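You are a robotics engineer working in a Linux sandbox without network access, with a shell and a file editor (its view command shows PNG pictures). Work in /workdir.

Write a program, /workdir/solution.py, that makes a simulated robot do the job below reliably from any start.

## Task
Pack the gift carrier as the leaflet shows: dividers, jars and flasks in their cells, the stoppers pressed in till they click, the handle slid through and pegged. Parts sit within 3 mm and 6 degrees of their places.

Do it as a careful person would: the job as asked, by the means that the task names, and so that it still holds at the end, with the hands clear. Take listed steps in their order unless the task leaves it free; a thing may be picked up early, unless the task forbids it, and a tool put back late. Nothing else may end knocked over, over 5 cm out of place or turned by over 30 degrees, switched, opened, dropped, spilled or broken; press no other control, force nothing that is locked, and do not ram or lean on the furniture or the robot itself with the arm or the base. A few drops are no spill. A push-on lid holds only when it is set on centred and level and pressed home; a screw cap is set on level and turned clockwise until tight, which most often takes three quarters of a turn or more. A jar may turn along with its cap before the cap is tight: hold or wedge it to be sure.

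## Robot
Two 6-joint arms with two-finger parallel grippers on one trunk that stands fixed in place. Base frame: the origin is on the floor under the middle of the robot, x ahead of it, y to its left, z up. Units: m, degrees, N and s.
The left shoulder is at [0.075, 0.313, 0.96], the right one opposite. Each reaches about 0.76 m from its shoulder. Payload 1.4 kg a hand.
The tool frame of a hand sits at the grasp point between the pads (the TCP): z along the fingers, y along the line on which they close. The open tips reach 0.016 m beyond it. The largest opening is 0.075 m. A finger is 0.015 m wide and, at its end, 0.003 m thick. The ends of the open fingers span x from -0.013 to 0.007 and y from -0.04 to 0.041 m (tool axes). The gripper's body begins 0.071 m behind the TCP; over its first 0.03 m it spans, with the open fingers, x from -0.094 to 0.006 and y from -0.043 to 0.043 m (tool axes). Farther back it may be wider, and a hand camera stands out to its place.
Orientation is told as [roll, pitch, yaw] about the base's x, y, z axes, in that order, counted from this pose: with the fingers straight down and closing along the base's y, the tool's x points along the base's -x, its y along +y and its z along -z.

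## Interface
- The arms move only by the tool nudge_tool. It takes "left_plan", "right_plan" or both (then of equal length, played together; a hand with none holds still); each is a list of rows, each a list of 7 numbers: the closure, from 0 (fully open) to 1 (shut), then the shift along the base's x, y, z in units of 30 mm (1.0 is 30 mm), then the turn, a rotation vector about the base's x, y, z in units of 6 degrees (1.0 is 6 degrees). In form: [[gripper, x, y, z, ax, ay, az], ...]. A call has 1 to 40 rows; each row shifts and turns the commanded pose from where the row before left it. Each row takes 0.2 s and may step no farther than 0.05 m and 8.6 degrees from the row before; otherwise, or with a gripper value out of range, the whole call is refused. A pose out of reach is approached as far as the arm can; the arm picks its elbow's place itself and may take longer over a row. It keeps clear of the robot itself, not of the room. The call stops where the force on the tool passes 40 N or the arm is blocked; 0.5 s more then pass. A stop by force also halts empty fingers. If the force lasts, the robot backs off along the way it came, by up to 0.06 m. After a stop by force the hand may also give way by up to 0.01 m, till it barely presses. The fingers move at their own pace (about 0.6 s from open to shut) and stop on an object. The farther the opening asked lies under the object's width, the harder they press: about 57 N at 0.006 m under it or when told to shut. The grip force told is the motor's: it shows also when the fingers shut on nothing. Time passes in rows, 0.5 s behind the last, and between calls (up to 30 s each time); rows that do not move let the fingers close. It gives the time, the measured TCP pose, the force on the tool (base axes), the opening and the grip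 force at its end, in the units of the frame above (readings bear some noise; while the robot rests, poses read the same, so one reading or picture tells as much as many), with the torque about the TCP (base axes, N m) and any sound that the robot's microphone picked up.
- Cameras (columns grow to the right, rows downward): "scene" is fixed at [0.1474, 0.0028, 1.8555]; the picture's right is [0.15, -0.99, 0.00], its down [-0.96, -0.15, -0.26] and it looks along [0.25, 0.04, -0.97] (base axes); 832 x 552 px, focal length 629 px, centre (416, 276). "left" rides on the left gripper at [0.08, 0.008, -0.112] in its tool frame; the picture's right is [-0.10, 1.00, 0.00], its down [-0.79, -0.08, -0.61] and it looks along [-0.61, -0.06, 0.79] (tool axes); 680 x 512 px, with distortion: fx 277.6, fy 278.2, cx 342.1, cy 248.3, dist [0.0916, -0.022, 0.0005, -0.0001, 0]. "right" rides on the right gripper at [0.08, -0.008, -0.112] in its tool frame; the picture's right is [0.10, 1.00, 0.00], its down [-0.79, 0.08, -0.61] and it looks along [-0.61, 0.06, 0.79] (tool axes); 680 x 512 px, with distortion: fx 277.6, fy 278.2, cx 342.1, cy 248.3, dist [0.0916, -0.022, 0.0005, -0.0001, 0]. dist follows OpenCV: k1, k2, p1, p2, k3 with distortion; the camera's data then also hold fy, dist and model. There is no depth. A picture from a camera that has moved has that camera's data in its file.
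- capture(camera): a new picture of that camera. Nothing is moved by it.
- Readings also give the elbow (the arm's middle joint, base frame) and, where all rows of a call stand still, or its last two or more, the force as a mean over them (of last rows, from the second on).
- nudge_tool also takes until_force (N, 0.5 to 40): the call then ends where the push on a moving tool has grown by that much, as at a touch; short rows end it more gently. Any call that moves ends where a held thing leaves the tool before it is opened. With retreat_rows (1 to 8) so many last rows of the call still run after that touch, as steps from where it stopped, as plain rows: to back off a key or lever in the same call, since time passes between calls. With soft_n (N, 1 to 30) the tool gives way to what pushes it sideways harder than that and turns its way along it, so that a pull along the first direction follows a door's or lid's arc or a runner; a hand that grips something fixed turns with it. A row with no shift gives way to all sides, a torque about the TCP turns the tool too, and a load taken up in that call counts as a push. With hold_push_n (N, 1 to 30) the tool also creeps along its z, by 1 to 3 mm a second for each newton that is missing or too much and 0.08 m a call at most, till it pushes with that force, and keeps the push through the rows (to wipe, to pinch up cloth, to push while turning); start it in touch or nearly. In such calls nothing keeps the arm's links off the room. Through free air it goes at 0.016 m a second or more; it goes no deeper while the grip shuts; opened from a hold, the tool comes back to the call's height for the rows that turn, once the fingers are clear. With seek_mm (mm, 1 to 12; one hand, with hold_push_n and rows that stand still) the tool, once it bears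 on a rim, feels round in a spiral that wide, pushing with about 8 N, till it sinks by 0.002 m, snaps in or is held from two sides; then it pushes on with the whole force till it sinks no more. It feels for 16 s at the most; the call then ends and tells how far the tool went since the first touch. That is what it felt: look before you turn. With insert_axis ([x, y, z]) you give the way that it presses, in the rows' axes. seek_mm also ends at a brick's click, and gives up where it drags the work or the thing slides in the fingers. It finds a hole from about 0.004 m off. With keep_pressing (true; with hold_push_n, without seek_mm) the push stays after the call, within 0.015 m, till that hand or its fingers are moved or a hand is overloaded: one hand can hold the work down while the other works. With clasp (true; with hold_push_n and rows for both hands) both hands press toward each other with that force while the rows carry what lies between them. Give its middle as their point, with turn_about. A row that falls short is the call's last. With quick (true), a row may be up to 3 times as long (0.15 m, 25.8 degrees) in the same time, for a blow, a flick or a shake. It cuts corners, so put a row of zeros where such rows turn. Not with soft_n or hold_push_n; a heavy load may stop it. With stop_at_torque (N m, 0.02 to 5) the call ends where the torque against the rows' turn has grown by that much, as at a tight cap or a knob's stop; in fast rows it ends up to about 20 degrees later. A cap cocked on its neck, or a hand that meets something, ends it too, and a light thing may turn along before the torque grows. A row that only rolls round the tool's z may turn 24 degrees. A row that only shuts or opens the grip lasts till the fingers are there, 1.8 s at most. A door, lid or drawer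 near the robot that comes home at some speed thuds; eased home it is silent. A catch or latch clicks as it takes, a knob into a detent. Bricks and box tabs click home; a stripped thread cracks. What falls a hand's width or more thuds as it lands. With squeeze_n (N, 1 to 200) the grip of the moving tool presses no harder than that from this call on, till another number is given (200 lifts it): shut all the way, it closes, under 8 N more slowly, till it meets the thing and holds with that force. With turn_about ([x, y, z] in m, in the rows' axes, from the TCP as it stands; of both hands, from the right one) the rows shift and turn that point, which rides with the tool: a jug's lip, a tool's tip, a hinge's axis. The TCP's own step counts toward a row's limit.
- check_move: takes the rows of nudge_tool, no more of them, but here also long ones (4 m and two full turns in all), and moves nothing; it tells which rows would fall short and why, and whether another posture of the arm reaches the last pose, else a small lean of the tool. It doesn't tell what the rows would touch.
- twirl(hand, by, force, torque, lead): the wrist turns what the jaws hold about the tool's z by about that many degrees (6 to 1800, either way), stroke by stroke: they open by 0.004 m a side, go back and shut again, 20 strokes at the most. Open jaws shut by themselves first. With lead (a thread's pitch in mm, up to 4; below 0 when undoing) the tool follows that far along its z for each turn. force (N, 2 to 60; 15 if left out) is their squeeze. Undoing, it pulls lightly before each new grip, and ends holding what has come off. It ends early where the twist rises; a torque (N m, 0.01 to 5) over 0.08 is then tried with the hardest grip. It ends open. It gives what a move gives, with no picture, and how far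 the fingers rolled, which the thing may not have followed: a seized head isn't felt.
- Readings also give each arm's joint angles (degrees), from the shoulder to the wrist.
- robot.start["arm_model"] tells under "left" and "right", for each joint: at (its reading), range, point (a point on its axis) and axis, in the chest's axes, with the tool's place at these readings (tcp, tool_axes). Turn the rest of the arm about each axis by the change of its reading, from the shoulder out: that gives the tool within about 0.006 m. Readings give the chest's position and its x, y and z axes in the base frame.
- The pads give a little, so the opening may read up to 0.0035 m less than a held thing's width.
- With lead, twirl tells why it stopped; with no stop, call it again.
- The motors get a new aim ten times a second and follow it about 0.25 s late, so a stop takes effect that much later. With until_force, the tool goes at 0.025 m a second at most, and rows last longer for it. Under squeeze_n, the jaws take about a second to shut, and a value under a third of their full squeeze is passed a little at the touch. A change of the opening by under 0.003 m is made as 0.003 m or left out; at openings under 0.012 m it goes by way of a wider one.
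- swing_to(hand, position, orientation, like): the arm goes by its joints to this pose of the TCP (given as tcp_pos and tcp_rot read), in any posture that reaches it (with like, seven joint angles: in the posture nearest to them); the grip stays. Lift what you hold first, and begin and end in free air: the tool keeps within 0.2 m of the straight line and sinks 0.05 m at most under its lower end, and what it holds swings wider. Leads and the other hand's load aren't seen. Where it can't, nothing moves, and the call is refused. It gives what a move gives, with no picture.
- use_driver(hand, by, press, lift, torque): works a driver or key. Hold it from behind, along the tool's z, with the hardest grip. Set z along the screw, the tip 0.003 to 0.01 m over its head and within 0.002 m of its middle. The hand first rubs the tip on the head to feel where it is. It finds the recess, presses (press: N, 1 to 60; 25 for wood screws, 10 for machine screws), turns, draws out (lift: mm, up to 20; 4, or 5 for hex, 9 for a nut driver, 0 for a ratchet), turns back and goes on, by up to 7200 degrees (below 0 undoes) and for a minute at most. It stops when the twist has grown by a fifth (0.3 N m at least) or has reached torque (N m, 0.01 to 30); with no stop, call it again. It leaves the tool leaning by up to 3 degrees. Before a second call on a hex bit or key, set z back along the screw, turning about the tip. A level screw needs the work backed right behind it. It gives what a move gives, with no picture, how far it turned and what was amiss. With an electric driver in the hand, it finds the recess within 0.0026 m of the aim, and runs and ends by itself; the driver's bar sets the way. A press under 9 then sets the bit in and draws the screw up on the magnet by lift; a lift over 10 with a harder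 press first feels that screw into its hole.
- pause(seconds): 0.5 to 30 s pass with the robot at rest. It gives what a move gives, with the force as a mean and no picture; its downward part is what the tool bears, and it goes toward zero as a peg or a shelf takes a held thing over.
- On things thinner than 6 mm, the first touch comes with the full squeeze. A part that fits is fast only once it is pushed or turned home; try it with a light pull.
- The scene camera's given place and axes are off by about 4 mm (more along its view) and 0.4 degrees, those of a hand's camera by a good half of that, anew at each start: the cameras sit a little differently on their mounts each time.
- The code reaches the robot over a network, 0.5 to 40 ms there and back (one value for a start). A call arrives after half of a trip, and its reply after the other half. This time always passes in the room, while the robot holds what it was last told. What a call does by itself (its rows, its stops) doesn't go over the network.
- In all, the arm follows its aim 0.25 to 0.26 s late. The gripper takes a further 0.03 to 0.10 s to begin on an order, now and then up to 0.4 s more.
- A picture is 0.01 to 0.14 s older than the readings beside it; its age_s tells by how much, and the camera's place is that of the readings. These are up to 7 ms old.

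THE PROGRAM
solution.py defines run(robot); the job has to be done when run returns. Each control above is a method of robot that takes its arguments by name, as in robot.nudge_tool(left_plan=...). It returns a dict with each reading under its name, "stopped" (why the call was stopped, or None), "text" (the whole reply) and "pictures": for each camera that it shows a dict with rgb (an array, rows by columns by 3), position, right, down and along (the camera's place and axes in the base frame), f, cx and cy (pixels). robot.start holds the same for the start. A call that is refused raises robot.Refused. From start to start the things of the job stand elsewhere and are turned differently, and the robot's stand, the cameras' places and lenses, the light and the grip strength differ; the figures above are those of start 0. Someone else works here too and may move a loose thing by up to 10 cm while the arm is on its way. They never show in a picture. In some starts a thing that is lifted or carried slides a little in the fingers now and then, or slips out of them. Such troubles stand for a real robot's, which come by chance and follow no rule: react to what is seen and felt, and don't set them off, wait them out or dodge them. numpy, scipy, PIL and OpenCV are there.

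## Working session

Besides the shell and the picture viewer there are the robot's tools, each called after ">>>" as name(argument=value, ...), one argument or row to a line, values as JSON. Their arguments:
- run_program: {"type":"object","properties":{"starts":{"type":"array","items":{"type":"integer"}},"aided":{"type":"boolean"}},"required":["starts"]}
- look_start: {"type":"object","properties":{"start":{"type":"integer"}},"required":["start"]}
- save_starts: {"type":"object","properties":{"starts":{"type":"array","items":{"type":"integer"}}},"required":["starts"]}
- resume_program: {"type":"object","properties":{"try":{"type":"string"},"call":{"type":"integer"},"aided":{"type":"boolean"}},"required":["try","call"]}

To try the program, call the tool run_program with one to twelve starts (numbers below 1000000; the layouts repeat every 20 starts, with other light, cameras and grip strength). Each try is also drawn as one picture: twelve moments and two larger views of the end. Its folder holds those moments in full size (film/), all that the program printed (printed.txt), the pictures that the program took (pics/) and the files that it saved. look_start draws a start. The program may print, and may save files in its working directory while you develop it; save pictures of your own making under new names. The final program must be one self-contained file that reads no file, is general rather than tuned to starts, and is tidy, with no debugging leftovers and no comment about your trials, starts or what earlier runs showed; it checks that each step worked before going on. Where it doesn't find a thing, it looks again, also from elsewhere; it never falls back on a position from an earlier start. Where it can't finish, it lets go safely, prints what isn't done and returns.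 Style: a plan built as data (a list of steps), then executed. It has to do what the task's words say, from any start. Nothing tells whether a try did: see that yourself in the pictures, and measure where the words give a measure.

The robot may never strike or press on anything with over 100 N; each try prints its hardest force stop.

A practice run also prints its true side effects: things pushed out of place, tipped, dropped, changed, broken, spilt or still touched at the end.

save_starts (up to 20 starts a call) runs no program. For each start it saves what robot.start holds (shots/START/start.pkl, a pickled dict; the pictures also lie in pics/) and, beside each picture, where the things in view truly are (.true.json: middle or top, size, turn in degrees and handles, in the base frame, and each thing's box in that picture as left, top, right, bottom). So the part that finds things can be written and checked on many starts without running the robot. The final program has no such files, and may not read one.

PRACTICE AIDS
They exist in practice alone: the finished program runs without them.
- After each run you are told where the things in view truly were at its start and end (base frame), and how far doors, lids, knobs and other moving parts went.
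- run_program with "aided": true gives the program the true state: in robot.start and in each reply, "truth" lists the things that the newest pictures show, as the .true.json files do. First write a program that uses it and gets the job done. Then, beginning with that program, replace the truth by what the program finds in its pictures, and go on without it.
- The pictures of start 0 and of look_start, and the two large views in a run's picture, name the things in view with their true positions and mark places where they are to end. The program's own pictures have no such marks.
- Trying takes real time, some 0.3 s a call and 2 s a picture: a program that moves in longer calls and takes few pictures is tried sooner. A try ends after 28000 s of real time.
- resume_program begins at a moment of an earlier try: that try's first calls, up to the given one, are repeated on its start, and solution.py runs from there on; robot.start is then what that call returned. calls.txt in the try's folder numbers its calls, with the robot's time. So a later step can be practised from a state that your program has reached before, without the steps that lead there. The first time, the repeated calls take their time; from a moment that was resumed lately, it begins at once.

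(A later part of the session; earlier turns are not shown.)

```bash
cd /workdir; wc -l src/*.py; cat cfg.json; cat build.sh; cat src/a_base.py src/b_chain.py src/c_view.py
```

```text
   109 src/a_base.py
   118 src/b_chain.py
    54 src/c_view.py
   165 src/d_shape.py
   244 src/e_parts.py
    99 src/f_fit.py
   163 src/g_calib.py
   242 src/h_arm.py
   101 src/i_rig.py
   235 src/j_find.py
   183 src/k_plan.py
    64 src/l_sight.py
   265 src/m_skill.py
   204 src/n_job.py
  2246 total
{"troubles":6}
#!/bin/bash
cd /workdir; cat src/[a-z]_*.py > sol.py
"""Packs the gift carrier as its leaflet shows.

The arms read their poses some degrees off, so the program first calibrates them from their own
cameras. It then finds every part by matching its outline in several pictures, and works through
PLAN. Lengths are in metres and angles in radians; poses are 4x4 matrices in the base frame.
"""
import collections
import contextlib
import copy
import itertools

import cv2
import numpy as np
from scipy import sparse
from scipy.sparse.csgraph import connected_components, dijkstra
from scipy.spatial.transform import Rotation

MM = 0.001
DEG = np.pi / 180
EX, EY, EZ = np.eye(3)
DOWN = np.diag([-1.0, 1.0, -1.0])
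SIDES = {"left": 1, "right": -1}
TABLE = 0.760
BOARD = 0.770


class Trouble(Exception):
    """An action did not work out; the step that it belongs to may be tried again."""


class Lost(Trouble):
    """A thing is not where it was thought to be."""


class NoWay(Trouble):
    """No free way or grip has been found for a hand."""


class Blocked(Trouble):
    """Something holds a hand back."""


# ---------------------------------------------------------------- geometry

def dot(a, b):
    return np.einsum("...i,...i", a, b)


def norm(v):
    return np.sqrt(dot(v, v))


def unit(v):
    v = np.asarray(v, float)
    return v / (norm(v)[..., None] + 1e-12)


def wrap(angle):
    return (angle + np.pi) % (2 * np.pi) - np.pi


def turn(vector):
    return Rotation.from_rotvec(np.reshape(vector, (-1, 3))).as_matrix().reshape(*np.shape(vector), 3)


def pose(R=np.eye(3), p=(0, 0, 0)):
    R, p = np.asarray(R, float), np.asarray(p, float)
    T = np.zeros(np.broadcast_shapes(R.shape[:-2], p.shape[:-1]) + (4, 4))
    T[..., :3, :3], T[..., :3, 3], T[..., 3, 3] = R, p, 1
    return T


def inverse(T):
    R = np.swapaxes(T[..., :3, :3], -1, -2)
    return pose(R, -(R @ T[..., :3, 3:])[..., 0])


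def carry(T, points):
    """The points of a body that has pose T, or each of a stack of poses."""
    return points @ np.swapaxes(T[..., :3, :3], -1, -2) + T[..., None, :3, 3]


def moved(T, shift):
    return pose(T[..., :3, :3], T[..., :3, 3] + shift)


def step_to(A, B):
    """The shift and the turn, in base axes, that lead from pose A to pose B."""
    shift, spin = B[..., :3, 3] - A[..., :3, 3], B[..., :3, :3] @ np.swapaxes(A[..., :3, :3], -1, -2)
    return np.concatenate([shift, Rotation.from_matrix(spin.reshape(-1, 3, 3)).as_rotvec().reshape(shift.shape)], -1)


def stepped(T, step):
    return pose(turn(step[..., 3:]) @ T[..., :3, :3], T[..., :3, 3] + step[..., :3])


def angle_between(a, b):
    return np.arccos(np.clip(dot(unit(a), unit(b)), -1, 1))


def heading(v):
    return np.arctan2(v[..., 1], v[..., 0])


def squared_up(R):
    U, _, V = np.linalg.svd(R)
    return U @ V


# ---------------------------------------------------------------- kinematics

class Chain:
    """Kinematics of one arm, with the errors of its readings.

    Its six angles are the yaw, three pitches, the wrist's swing and the tool's roll. `errors` holds
    the joints' offsets, their sag under the arm's weight, the camera's seat and the arm's stand, six
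    numbers each.
    """

    def __init__(self, start, side):
        model = start["arm_model"][side]
        chest = np.array(start["chest axes"]).T
        real = [0, 1, 3, 4, 5, 6]
        points = np.array(model["point"])[real] @ chest.T + start["chest position"]
        axes = unit(np.array(model["axis"])[real] @ chest.T)
        tool = pose(squared_up(chest @ np.array(model["tool_axes"]).T), chest @ model["tcp"] + start["chest position"])
        wrist = points[4] + axes[4] * ((points[5] - points[4]) @ axes[4])
        self.base = np.array([points[0, 0], points[0, 1], points[1, 2]])
        self.links = norm(np.diff([self.base, *points[1:4], wrist], axis=0))
        self.wrist = carry(inverse(tool), wrist[None])[0]
        here = self.angles(tool)
        sign = np.sign(np.sum(self.frames(here)[2] * axes, axis=1))
        travel = (np.array(model["range"]) - np.array(model["at"])[:, None])[real] * DEG
        ends = here[:, None] + sign[:, None] * travel
        self.low, self.high = ends.min(axis=1), ends.max(axis=1)
        self.low[2] = 8 * DEG
        look = Rotation.from_euler("xyz", [-37.73, 0, 90 + 5.6 * SIDES[side]], degrees=True)
        self.given_mount = pose(look.as_matrix(), [0.0797, 0.0078 * SIDES[side], -0.112])
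        self.errors = np.zeros(24)

    def angles(self, T):
        """Joint angles for a tool pose, or for a stack of them; NaN where the arm is too short."""
        R = T[..., :3, :3]
        w = T[..., :3, 3] + R @ self.wrist - self.base
        yaw = heading(w)
        out = np.stack([np.cos(yaw), np.sin(yaw), 0 * yaw], -1)
        z = R[..., 2]
        dip = np.arctan2(-z[..., 2], dot(z, out))
        swing = np.arcsin(np.clip(dot(z, np.cross(EZ, out)), -1, 1))
        across = np.sin(dip)[..., None] * out + np.cos(dip)[..., None] * EZ
        roll = np.arctan2(dot(across, R[..., 1]), -dot(across, R[..., 0]))
        l0, l1, l2, l3 = self.links
        r = norm(w[..., :2]) - l0 - l3 * np.cos(dip)
        h = -w[..., 2] - l3 * np.sin(dip)
        with np.errstate(invalid="ignore"):
            elbow = np.arccos((r * r + h * h - l1 * l1 - l2 * l2) / (2 * l1 * l2))
        shoulder = np.arctan2(h, r) - np.arctan2(l2 * np.sin(elbow), l1 + l2 * np.cos(elbow))
        return np.stack([yaw, shoulder, elbow, wrap(dip - shoulder - elbow), swing, roll], -1)

    def frames(self, q):
        """The tool's pose, and a point and the axis of each joint."""
        cos, sin = np.cos(q)[..., None], np.sin(q)[..., None]
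        out = cos[..., 0, :] * EX + sin[..., 0, :] * EY
        side = np.cross(EZ, out)
        points, dip = [self.base + 0 * out], 0 * q[..., :1]
        for k, length in enumerate(self.links):
            dip = dip + (q[..., k:k + 1] if k else 0)
            ahead = np.cos(dip) * out - np.sin(dip) * EZ
            points.append(points[-1] + length * ahead)
        across = np.sin(dip) * out + np.cos(dip) * EZ
        z = cos[..., 4, :] * ahead + sin[..., 4, :] * side
        y = cos[..., 4, :] * side - sin[..., 4, :] * ahead
        R = np.stack([sin[..., 5, :] * y - cos[..., 5, :] * across, sin[..., 5, :] * across + cos[..., 5, :] * y, z], -1)
        axes = np.stack([EZ + 0 * out, side, side, side, across, z], -2)
        return pose(R, points[-1] - R @ self.wrist), np.stack(points + points[-1:], -2), axes

    def tool(self, q):
        return self.frames(q)[0]

    def weight(self, q):
        """The torque of the arm's own weight on each joint."""
        tool, points, axes = self.frames(q)
        p = np.moveaxis(points, -2, 0)
        middles = [(p[1] + p[2]) / 2, (p[2] + p[3]) / 2, p[3], p[4], p[4] + 0.06 * tool[..., :3, 2]]
        torque = np.zeros(q.shape)
        for link, (middle, mass) in enumerate(zip(middles, (1.5, 1.0, 0.5, 0.4, 0.7))):
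            about = dot(np.cross(middle[..., None, :] - points, -9.81 * mass * EZ), axes)
            torque[..., :link + 2] += about[..., :link + 2]
        return torque

    def slip(self, q):
        """How far the joints truly lie from their readings."""
        return self.errors[:6] + self.errors[6:12] * self.weight(q)

    def true_angles(self, read):
        q = self.angles(read)
        return q + self.slip(q)

    def as_read(self, q):
        """The tool pose that is read when the joints truly stand at q."""
        return self.tool(q - self.slip(q - self.errors[:6]))

    def slack(self, q):
        """How far the joints are from their ends; negative out of reach."""
        q = q - self.errors[:6]
        return np.nan_to_num(np.minimum(q - self.low, self.high - q).min(axis=-1), nan=-1)

    @property
    def mount(self):
        return stepped(self.given_mount, self.errors[12:18])

    @property
    def stand(self):
        return stepped(np.eye(4), self.errors[18:])

    def solve(self, T):
        """True joint angles for a true tool pose."""
        return self.angles(inverse(self.stand) @ T)

    def place(self, q):
        """The true tool pose at true joint angles."""
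        return self.stand @ self.tool(q)

    def camera(self, read):
        return self.place(self.true_angles(read)) @ self.mount


# ---------------------------------------------------------------- pictures

class View:
    """A picture, with the best known pose of its camera and the pose and opening that were read of each hand."""

    def __init__(self, name, picture, hands=None):
        self.name, self.hands = name, hands
        self.rgb = np.ascontiguousarray(picture["rgb"])
        self.focal = np.array([picture["f"], picture.get("fy", picture["f"])])
        self.centre = np.array([picture["cx"], picture["cy"]])
        self.dist = np.array(picture.get("dist", np.zeros(5)), float)
        axes = squared_up(np.stack([picture["right"], picture["down"], picture["along"]], 1))
        self.T = pose(axes, picture["position"])
        self.size = np.array(self.rgb.shape[1::-1])
        self.cache = {}
        self.cover([])

    def project(self, points):
        """Pixels of points in the base frame; far outside for what the camera cannot see."""
        x, y, depth = (points @ axis - self.T[:3, 3] @ axis for axis in self.T[:3, :3].T)
        x, y = x / np.maximum(depth, 1e-6), y / np.maximum(depth, 1e-6)
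        r2 = np.minimum(x * x + y * y, 3.0)
        k1, k2, p1, p2, k3 = self.dist
        gain = 1 + r2 * (k1 + r2 * (k2 + r2 * k3))
        u = x * gain + 2 * p1 * x * y + p2 * (r2 + 2 * x * x)
        v = y * gain + 2 * p2 * x * y + p1 * (r2 + 2 * y * y)
        return np.stack([u * self.focal[0] + self.centre[0], v * self.focal[1] + self.centre[1]], -1).clip(-2e4, 2e4)

    def cover(self, pieces):
        """Marks what convex pieces of the robot, given as sets of points, take up in the picture."""
        self.pieces, covered = pieces, np.zeros(self.rgb.shape[:2], np.uint8)
        covered[[0, -1]] = covered[:, [0, -1]] = 1
        for points in pieces:
            points = points[(points - self.T[:3, 3]) @ self.T[:3, 2] > 0.01]
            if len(points):
                cv2.fillConvexPoly(covered, cv2.convexHull(np.round(self.project(points)).astype(np.int32)), 1)
        self.free = 1 - cv2.dilate(covered, np.ones((7, 7)))

    def normalised(self, pixels):
        K = np.array([[self.focal[0], 0, self.centre[0]], [0, self.focal[1], self.centre[1]], [0, 0, 1]])
        return cv2.undistortPointsIter(np.float64(pixels)[:, None], K, self.dist, None, None, (3, 30, 1e-8))[:, 0]

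    def rays(self, normalised):
        return unit(np.c_[normalised, np.ones(len(normalised))] @ self.T[:3, :3].T)


def sample(image, pixels):
    """Values of an image at an array of pixels; 0 outside."""
    flat = pixels.reshape(-1, 2).astype(np.float32)
    padded = np.resize(flat, (len(flat) // 1024 + 1, 1024, 2))
    values = cv2.remap(image, padded, None, cv2.INTER_LINEAR)
    return values.reshape(-1, *image.shape[2:])[:len(flat)].reshape(pixels.shape[:-1] + image.shape[2:])
```

```bash
cd /workdir; cat src/d_shape.py src/e_parts.py
```

```text
# ---------------------------------------------------------------- shapes

class Solids:
    """Boxes and upright cylinders, each with a pose and half sizes, for questions of room and sight."""

    def __init__(self, poses=(), halves=(), round_=()):
        self.poses = np.reshape(poses, (-1, 4, 4))
        self.halves = np.reshape(halves, (-1, 3))
        self.round = np.array(round_, bool)

    def __add__(self, other):
        return Solids(np.r_[self.poses, other.poses], np.r_[self.halves, other.halves], np.r_[self.round, other.round])

    def at(self, T):
        return Solids(T @ self.poses, self.halves, self.round)

    def gap(self, points, radii=0.0, most=0.03):
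        """From each ball to the nearest solid, up to `most`; negative inside."""
        flat = np.ascontiguousarray(points.reshape(-1, 3).T, np.float32)
        radii = np.broadcast_to(np.float32(radii), points.shape[:-1]).ravel()
        least = np.full(len(radii), most, np.float32)
        low, high = flat - (radii + most), flat + (radii + most)
        extents = (np.abs(self.poses[:, :3, :3]) @ self.halves[..., None])[..., 0]
        starts, ends = np.float32(self.poses[:, :3, 3] - extents), np.float32(self.poses[:, :3, 3] + extents)
        within = (starts < high.max(axis=1, initial=-9)) & (ends > low.min(axis=1, initial=9))
        for k in np.flatnonzero(within.all(axis=1)):
            near = np.flatnonzero((low[2] < ends[k, 2]) & (low[1] < ends[k, 1]) & (high[1] > starts[k, 1])
                                  & (low[0] < ends[k, 0]) & (high[0] > starts[k, 0]))
            T, half = np.float32(self.poses[k]), np.float32(self.halves[k])
            local = T[:3, :3].T @ (flat[:, near] - T[:3, 3:])
            if self.round[k]:
                out = np.array([np.hypot(local[0], local[1]) - half[0], np.abs(local[2]) - half[2]])
            else:
                out = np.abs(local) - half[:, None]
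            gap = np.sqrt(np.sum(np.maximum(out, 0) ** 2, axis=0)) + np.minimum(out.max(axis=0), 0)
            least[near] = np.minimum(least[near], gap - radii[near])
        return least.reshape(points.shape[:-1])

    def skins(self, spacing):
        """Points on the surface of each solid."""
        skins = []
        for T, half, is_round in zip(self.poses, self.halves, self.round):
            x, y, z = (np.linspace(-h, h, int(2 * h / spacing) + 2) for h in half)
            if is_round:
                points = np.array([(*p, h) for p in circle(half[0], int(6.3 * half[0] / spacing) + 8) for h in z])
            else:
                points = np.array(list(itertools.product(x, y, z)))
                points = points[(np.abs(points) == half).any(axis=1)]
            skins.append(carry(T, points))
        return skins

    def hides(self, points, eye, inset=0.6 * MM):
        """Whether a solid stands between the eye and each point."""
        middle = points.mean(axis=0)
        apart = self.poses[:, :3, 3] - middle
        along = np.clip(apart @ (eye - middle) / dot(eye - middle, eye - middle), 0, 1)
        near = norm(apart - along[:, None] * (eye - middle)) < norm(self.halves) + norm(points - middle).max()
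        back, is_round = inverse(self.poses[near]), self.round[near]
        start = np.moveaxis(carry(back, points), -1, 0).copy()
        way = np.moveaxis(carry(back, eye[None]), -1, 0) - start + 1e-12
        half = (self.halves[near] - inset).T[..., None]
        low, high = (-half - start) / way, (half - start) / way
        enter, leave = np.minimum(low, high), np.maximum(low, high)
        (x, y, _), (u, v, _) = start[:, is_round], way[:, is_round]
        a, b = u * u + v * v, u * x + v * y
        root = np.sqrt(np.maximum(b * b - a * (x * x + y * y - half[0, is_round] ** 2), 0))
        enter[:2, is_round], leave[:2, is_round] = (-b - root) / a, (-b + root) / a
        return (np.maximum(enter.max(axis=0), 0) < np.minimum(leave.min(axis=0), 1)).any(axis=0)


def box(x, y, z):
    """A box from its spans in millimetres."""
    spans = np.sort(np.array([x, y, z], float), axis=1) * MM
    return Solids([pose(p=spans.mean(axis=1))], [np.diff(spans)[:, 0] / 2], [False])


def drum(radius, low, high, x=0):
    return Solids([pose(p=[x * MM, 0, (low + high) / 2 * MM])], np.array([radius, radius, (high - low) / 2]) * MM, [True])


def rod(a, b, radius):
    z = unit(b - a)
    x = unit(np.cross(z, np.eye(3)[np.argmin(np.abs(z))]))
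    return Solids([pose(np.c_[x, np.cross(z, x), z], (a + b) / 2)], [radius, radius, norm(b - a) / 2], [True])


def prism(corners, axis, span, hollow=False, sides=True):
    """The edges of a polygon swept along an axis, in millimetres: both ends and the normals of both faces."""
    corners = np.array(corners, float)
    flat = np.insert(corners, axis, 0, axis=1)
    along = np.eye(3)[axis]
    ahead = np.roll(flat, -1, axis=0)
    way = np.sign(np.cross(flat, ahead).sum(axis=0) @ along) * (-1 if hollow else 1)
    out = unit(np.cross(ahead - flat, along)) * way
    low, high = sorted(span)
    edges = [np.stack([flat + along * at, ahead + along * at, out, along * face + 0 * out], 1) for at, face in ((low, -1), (high, 1))]
    if sides:
        edges.append(np.stack([flat + along * low, flat + along * high, out, np.roll(out, 1, axis=0)], 1))
    return np.concatenate(edges)


def block(x, y, z):
    return prism(oblong(x, y), 2, z)


def hole(radius, x, y, height):
    """The edge of a round hole in a level face."""
    return prism(circle(radius, 12, (x, y)), 2, (height, height), hollow=True, sides=False)[12:]


def oblong(a, b):
    return [(a[0], b[0]), (a[1], b[0]), (a[1], b[1]), (a[0], b[1])]


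def mirrored(half):
    """A polygon from its half at positive first coordinates."""
    return list(half) + [(-a, b) for a, b in reversed(half)]


def circle(radius, count, centre=(0, 0)):
    angles = np.arange(count) * 2 * np.pi / count
    return np.c_[np.cos(angles), np.sin(angles)] * radius + centre


class Shape:
    """A rigid thing: its solids, its sharp edges and the flanks of what is round about its z axis.

    `rims` are (radius, height, face) with face 1 for a rim seen from above and -1 from below; `flanks` are
    pairs of (radius, height). All are given in millimetres. Glassware names what is `opaque` in it.
    """

    def __init__(self, solids, edges=(), rims=(), flanks=(), spacing=3.0, opaque=None):
        self.solids = sum(solids, Solids())
        self.opaque = sum(opaque or solids, Solids())
        rows = []
        for a, b, *normals in np.concatenate(edges) if len(edges) else ():
            count = max(1, round(norm(b - a) / spacing))
            rows += [[(a + (b - a) * (k + 0.5) / count) * MM, unit(b - a), *normals] for k in range(count)]
        for radius, height, face in rims:
            for x, y in circle(1, max(10, round(6.3 * radius / spacing))):
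                rows.append([np.array([x * radius, y * radius, height]) * MM, (-y, x, 0), (x, y, 0), EZ * face])
        self.marks = np.array(rows, float).reshape(-1, 4, 3)
        rows = []
        for a, b in np.array(flanks, float).reshape(-1, 2, 2):
            count = max(1, round(norm(b - a) / spacing))
            rows += [[*(a + (b - a) * (k + 0.5) / count) * MM, *unit(b - a)] for k in range(count)]
        self.flanks = np.array(rows).reshape(-1, 4)

    def outline(self, eye):
        """Points and tangents of the edges, and which face an eye, or each of a stack of eyes, in the own frame."""
        eye = eye[..., None, :]
        sight = eye - self.marks[:, 0]
        facing = np.maximum(dot(sight, self.marks[:, 2]), dot(sight, self.marks[:, 3])) > 0
        points, tangents, seen = [self.marks[:, 0] + 0 * eye], [self.marks[:, 1] + 0 * eye], [facing]
        radius, height, outward, upward = self.flanks.T
        cosine = (radius + outward / upward * (eye[..., 2] - height)) / (norm(eye[..., :2]) + 1e-9)
        for way in (-1, 1):
            angle = heading(eye) + way * np.arccos(np.clip(cosine, -1, 1))
            radial = np.stack([np.cos(angle), np.sin(angle), 0 * angle], -1)
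            points.append(radial * radius[:, None] + height[:, None] * EZ)
            tangents.append(radial * outward[:, None] + upward[:, None] * EZ)
            seen.append(np.abs(cosine) < 0.95)
        return np.concatenate(points, -2), np.concatenate(tangents, -2), np.concatenate(seen, -1)


# ---------------------------------------------------------------- the things of the job
# Each has its origin in the middle of its underside as it stands in the carrier, and x along its length.

def carrier_shape():
    solids = [box((-104, 104), (-71.5, 71.5), (0, 5))]
    edges = [prism(oblong((-96.3, 96.3), (-63.7, 63.7)), 2, (5, 5), hollow=True, sides=False)[4:]]
    for s in (1, -1):
        end, side = (s * 104.2, s * 96.3), (s * 71.5, s * 63.7)
        solids += [box((-104, 104), side, (0, 49.2)), box(end, (-71.5, 71.5), (0, 49.2)), box(end, (-20, 20), (0, 140.3)),
                   box(end, (-20, 20), (159.7, 172)), box(end, (7.8, 20), (140, 160)), box(end, (-20, -7.8), (140, 160))]
        edges += [prism(oblong((-104.2, 104.2), (0, 49.2)), 1, side),
                  prism(mirrored([(63.7, 0), (63.7, 49.2), (20, 49.2), (20, 172.1)]), 0, end),
                  prism(oblong((-7.8, 7.8), (140.3, 159.7)), 0, end, hollow=True)]
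    return Shape(solids, edges, spacing=5)


def divider_shape(half_outline):
    length = max(x for x, _ in half_outline)
    return Shape([box((-length, length), (-1.5, 1.5), (0, 56))], [prism(mirrored(half_outline), 1, (-1.5, 1.5))], spacing=4)


def handle_shape():
    edges = [block((-128, 128), (-7, 7), (0, 18)), hole(3.6, -116, 0, 18), hole(3.6, 116, 0, 18)]
    for s in (1, -1):
        edges.append(prism(oblong((-4, 4), (3, 15)), 0, (s * 134, s * 134), sides=False)[(4 if s > 0 else 0):][:4])
        edges.append([[(s * 128, y * 7, 9 + z * 9), (s * 134, y * 4, 9 + z * 6), (s, 2 * y, 0), (s, 0, 2 * z)]
                      for y in (1, -1) for z in (1, -1)])
    return Shape([box((-128, 128), (-7, 7), (0, 18)), box((-134, 134), (-4, 4), (3, 15))], edges, spacing=4)


def board_shape(width, depth, fittings, holes):
    blocks = [((-width / 2, width / 2), (-depth / 2, depth / 2), (-10, -0.5))] + fittings
    return Shape([box(*b) for b in blocks], [block(*b) for b in blocks] + [hole(*h) for h in holes], spacing=8)


CARRIER = carrier_shape()
LONG_DIVIDER = divider_shape([(90.5, 0), (95.5, 5), (95.5, 56), (36.5, 56), (34.4, 51), (34.4, 28),
                              (30.6, 28), (30.6, 51), (28.5, 56)])
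SHORT_DIVIDER = divider_shape([(1.9, 28), (1.9, 5), (4, 0), (58, 0), (63, 5), (63, 53.5), (60.5, 56)])
HANDLE = handle_shape()
JAR = Shape([drum(28, 0, 74), drum(23, 74, 96)], rims=[(22.9, 95.7, 1), (22.9, 83, -1), (24, 3, -1)],
            flanks=[((22.9, 83), (22.9, 95)), ((25.5, 5), (25.5, 66)), ((25.5, 69), (20.9, 77)), ((27.9, 8), (27.9, 66))],
            opaque=[drum(24.8, 4, 68), drum(19.5, 68, 83), drum(22.6, 83.3, 95.4)])
FLASK, STOPPERED_FLASK = (
    Shape([drum(28, 0, 58), drum(23, 58, 68), drum(17.5, 68, 78), drum(12.3, 78, 115)],
          rims=[(12.9, 75.6, 1), (24, 2, -1), *rims],
          flanks=[((24.6, 5), (24.6, 52)), ((23.5, 55), (13, 75)), ((27.9, 8), (27.9, 54)), ((26.2, 58), (14.1, 79)),
                  ((11.8, 84), (12.5, 112)), *flanks],
          opaque=[drum(24, 3, 53), drum(18, 53, 64), drum(12, 64, 75), *opaque])
    for rims, flanks, opaque in (([(12, 115, 1)], [((8.1, 101), (8.1, 113))], []),
                                 ([(12.3, 130.1, 1), (12.2, 117, -1)] * 3, [((12.3, 117.5), (12.3, 130))] * 3, [drum(12.3, 117, 130.2)])))
STOPPER = Shape([drum(12.3, 13, 27), drum(7.3, 0, 13)], rims=[(12.3, 26.2, 1), (12.2, 13.1, -1), (6.7, 0.3, -1)],
                flanks=[((12.3, 13.5), (12.3, 26)), ((7.3, 2), (7.3, 13))], spacing=2,
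                opaque=[drum(12.3, 13, 26.3), drum(7, 0, 13)])
PEG = Shape([drum(6.9, 24, 40), drum(3, 0, 24)], rims=[(6.8, 39.6, 1), (6.5, 24.2, -1), (1.8, 0.3, -1)],
            flanks=[((6.9, 25), (6.9, 39)), ((3.05, 5), (3.05, 24)), ((2, 0.5), (3.05, 4.5))], spacing=1.5,
            opaque=[drum(6.9, 24, 40), drum(3, 4, 24)])
GLASS_BOARD = board_shape(270, 270, [((-110, 110), (-115, -85), (0, 13.7))], [(8.1, x, -100, 13.7) for x in (-88, 0, 88)])
CARD_BOARD = board_shape(
    280, 270,
    [((-x, x), (y + s * 2.2, y + s * 7.8), (0, 11.7)) for x, y in ((80, 110), (55, 60), (55, 12)) for s in (1, -1)]
    + [((x - 5, x + 5), (-60, -20), (0, 8)) for x in (-80, 80)] + [((-70, 70), (-115, -85), (0, 26))],
    [(3.6, x, -100, 26) for x in (-35, 35)])


def resting(height=0.0, tilt=0.0, roll=0.0):
    """The pose of a thing at rest, seen from the ground under it; in millimetres and degrees."""
    return pose(turn(EY * tilt * DEG) @ turn(EX * roll * DEG), EZ * height * MM)


def grips(width, places, leans, depths=(0,), cost=0.0):
    """Ways to hold a thing: the tool's pose in the thing's frame, the width between the pads and a cost.

    The pads close along the thing's y on one of the `places`, which lies `depths` millimetres beyond the tool's
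    origin, and the fingers lean by one of the `leans` from pointing down. Later depths cost more.
    """
    return [(pose(turn(EY * lean * DEG) @ DOWN, np.array(place) * MM) @ pose(p=np.array([-0.5, 0, -depth]) * MM),
             width * MM, cost + 0.3 * rank)
            for place in places for lean in leans for rank, depth in enumerate(depths)]


class Kind:
    """A sort of thing, with its poses at rest and the ways to hold it.

    `mark` is the part of it that has the colour `tint`: a hue in degrees and a lightness in relation to the boards,
    each followed by its spread. A match of its outline is beyond doubt from the score `sure` on.
    """

    def __init__(self, name, shape, tint, rests, holds, mark=None, sure=0.58, filled=False):
        self.name, self.shape, self.tint, self.rests, self.filled = name, shape, tint, rests, filled
        self.mark, self.sure = mark or shape.solids, sure
        self.patch = Solids(self.mark.poses, 0.7 * self.mark.halves, self.mark.round).skins(6 * MM)[0]
        self.round = bool(shape.solids.round.all())
        self.skin = np.concatenate(shape.solids.skins(9 * MM))
        self.middle = (self.skin.min(axis=0) + self.skin.max(axis=0)) / 2
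        self.radius = norm(self.skin - self.middle).max()
        self.centre, self.probes = self.mark.poses[0, :3, 3], self.skin[::len(self.skin) // 14]
        self.core = self.middle + 0.7 * (self.skin - self.middle)
        spins = turn(np.arange(0, 360, 12 if self.round else 180)[:, None] * EZ * DEG)
        if shape is HANDLE:
            spins = np.r_[spins, spins @ turn(np.pi * EX)]
        self.twins = pose(spins, self.middle - spins @ self.middle if shape is HANDLE else np.zeros(3))
        self.stopovers = rests[:2 if filled else 1] + [resting(12.3, 90), resting(20.8, 110)] * (shape is STOPPER)
        self.grips, self.widths, self.costs = (np.array(column) for column in zip(*holds))

    def put_at(self, rest, place, yaw):
        """The pose in one of the rests with the mark over a place on the ground."""
        return pose(turn(yaw * EZ), place) @ moved(rest, -carry(rest, self.centre[None])[0] * [1, 1, 0])


def end_to_end(length):
    """Ways to hold a small round thing by both its ends."""
    across = pose(turn(EX * 90 * DEG), EZ * length / 2 * MM)
    return [(across @ grip, *rest) for grip, *rest in grips(length, up(0), [0], (10, 12.5), cost=1)]


def up(*heights):
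    return [(0, 0, height) for height in heights]


def along(places, y, z):
    return [(s * x, y, z) for x in places for s in ((1, -1) if x else (1,))]


def jar_kind(name, tint):
    holds = (grips(46, up(90), range(-84, 85, 7), (3, 5, 7)) + grips(56, up(40, 52), range(-133, 134, 14), cost=1))
    return Kind(name, JAR, tint, [resting(), resting(28, 90)], holds, drum(23, 83, 96), 0.48, True)


GREEN, WOOD, CARD = (140, 25, 0.75, 0.6), (70, 9, 0.9, 0.5), (65.5, 3.5, 0.75, 0.15)
KINDS = {kind.name: kind for kind in [
    Kind("carrier", CARRIER, WOOD, [resting()], grips(7.8, along((0, 65), -67.6, 46), range(-20, 21, 10)),
         box((-104, 104), (-71.5, 71.5), (0, 20))),
    Kind("long divider", LONG_DIVIDER, CARD, [resting(), resting(1.5, roll=90)],
         grips(3, along((0, 12, 50), 0, 47), range(-42, 43, 7), (3, 7))),
    Kind("short divider", SHORT_DIVIDER, CARD, [resting(), resting(1.5, roll=90)],
         grips(3, along((18, 28, 38), 0, 47), range(-42, 43, 7), (3, 7))),
    Kind("handle", HANDLE, (58, 3.5, 0.75, 0.2), [resting(), resting(8), resting(7, roll=90), resting(15, roll=90)],
         grips(14, along((118,), 0, 9), range(-56, 57, 7), (5, 8)) + grips(14, along((0, 40), 0, 9), range(-45, 46, 15), (8,))),
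    jar_kind("ajvar jar", (42, 6, 0.8, 0.3)),
    jar_kind("plum butter jar", (-22, 20, 0.7, 0.4)),
    jar_kind("apricot jar", (59.5, 3.5, 1.11, 0.09)),
    Kind("flask", FLASK, (76, 10, 0.73, 0.1), [resting(), resting(28, 91)],
         grips(24, up(100), range(-84, 85, 7), (0, 6)) + grips(56, up(36, 48), range(-133, 134, 14), cost=1),
         drum(25, 10, 60), 0.48, True),
    Kind("peg", PEG, (45, 6, 0.73, 0.25), [resting(6.9, 90), resting(), resting(40, 180)],
         grips(13.8, up(32.5), range(-175, 176, 7), (9, 11, 13)) + end_to_end(40), drum(6.9, 24, 40)),
    Kind("stopper", STOPPER, (57, 6, 0.58, 0.22), [resting(), resting(6.5, 67), resting(27, 180), resting(12.3, 90)],
         grips(24.6, up(20.5), range(-175, 176, 7), (9, 11.5)) + end_to_end(27), drum(12.3, 13, 27), 0.55)]}
CONTENTS = {"short divider": 2, "flask": 3, "peg": 2, "stopper": 3}
BERTHS = {"long divider": [(1, 0, 110, 0)], "short divider": [(1, 0, 60, 0), (1, 0, 12, 0)],
          "stopper": [(0, x, -100, 0.5) for x in (-88, 0, 88)], "peg": [(1, x, -100, 2) for x in (-35, 35)]}


class Thing:
    """A thing on the table. Once packed, it has the `step` that it fulfils and the `host` that it rides on."""

    def __init__(self, kind, T):
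        self.kind, self.shape, self.T = kind, kind.shape, T
        self.step = self.host = None
        self.clicked, self.refits = False, 0
        self.handicap = np.zeros((2, len(kind.grips)))

    @property
    def solids(self):
        return self.kind.shape.solids.at(self.T)

    @property
    def opaque(self):
        return self.kind.shape.opaque.at(self.T)

    @property
    def middle(self):
        return carry(self.T, self.kind.middle[None])[0]

    def twin_near(self, T):
        """Of the poses in which the thing looks the same as now, the one nearest to T."""
        if self.kind.round:
            return self.T @ pose(turn(EZ * heading(self.T[:3, :3].T @ T[:3, 0])))
        return min(self.T @ self.kind.twins, key=lambda twin: norm(step_to(twin, T)[3:]))


# ---------------------------------------------------------------- the hand

OPEN = 75 * MM
FINGER = np.array([(16, 6, -5, 2.5), (0, 6.7, -20, 4.6), (-13, 7.4, -32, 7), (-35, 8, -53, 15.5),
                   (-47, 8.6, -80, 20.5), (-55, 9, -86, 24), (-72, 10, -86, 24)])


def hand_solids(side):
    """The hand without its fingers: plate, plug, motor, and the camera on its rod."""
    y = 8 * SIDES[side]
    return (box((-94, 10), (-43, 43), (-86, -62)) + box((-94, -72), (-20, 20), (-108, -86)) + drum(29, -200, -86, x=-44)
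            + box((-16, 75), (y - 4, y + 4), (-127, -119)) + box((72, 98), (y - 10, y + 10), (-134, -106)))


def finger_solids(opening):
    return sum((box((back, front), (s * opening / 2 / MM, s * (opening / 2 / MM + thick)), (z, ahead))
                for (ahead, *_), (z, front, back, thick) in zip(FINGER, FINGER[1:]) for s in (1, -1)), Solids())


def finger_pieces(opening):
    """Both fingers as convex sets of points; FINGER lists height, front, back and thickness."""
    rings = np.array([[(x, y, z) for x in (front, back) for y in (0, thick)] for z, front, back, thick in FINGER]) * MM
    pieces = [np.concatenate(np.linspace(a, b, 3)) for a, b in zip(rings, rings[1:])]
    return [(piece + EY * opening / 2) * [1, s, 1] for piece in pieces for s in (1, -1)]


def finger_balls():
    rows = []
    for z in (14, 10, 5, 0, -6, -13, -21, -30, -40, -50, -60):
        front, back, thick = (np.interp(-z, -FINGER[:, 0], FINGER[:, k]) for k in (1, 2, 3))
        count = int((front - back - thick) / max(0.8 * thick, 6)) + 2
        rows += [(x, thick / 2, z, thick / 2) for x in np.linspace(back + thick / 2, front - thick / 2, count)]
    return np.array(rows)


FINGER_BALLS = finger_balls()


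def hand_balls(side):
    """Balls that fill the shut hand: middles, radii, and how they move as it opens.

    The farther from the tips, the more they allow for error.
    """
    y = 8 * SIDES[side]
    rows = np.array([*FINGER_BALLS, *FINGER_BALLS * [1, -1, 1, 1],
                     *[(x, s, -74, 13) for x in np.linspace(-83, -1, 6) for s in np.linspace(-32, 32, 5)],
                     *[(x, s, z, 4) for x in (-91, 7) for s in (-40, 40) for z in (-66, -82)],
                     *[(-44, 0, z, 30) for z in range(-100, -190, -20)], (-83, -10, -98, 13), (-83, 10, -98, 13),
                     *[(x, y, -123, 5) for x in range(-8, 75, 11)], (85, y, -120, 15)])
    rows[:, 3] += 0.025 * norm(rows[:, :3] - [0, 0, 16])
    moving = np.arange(len(rows)) < 2 * len(FINGER_BALLS)
    return rows[:, :3] * MM, rows[:, 3] * MM, np.outer(np.sign(rows[:, 1]) * moving / 2, EY)


def finger_outline(opening):
    """The edges by which a hand's camera sees its own open fingers."""
    corners = np.array([(6.2, 0, 15.35), (6.2, 2.8, 15.35), (7.4, 6.85, -13.1), (8.5, 21.25, -50.6),
                        (-5.4, 0, 15.35), (-28.6, 0, -15.6)]) + EY * opening / 2 / MM
    edges = [[corners[a] * [1, s, 1], corners[b] * [1, s, 1], EX, EX] for a, b in ((0, 1), (1, 2), (2, 3), (4, 5)) for s in (1, -1)]
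    return Shape([], [edges], spacing=1.2)
```

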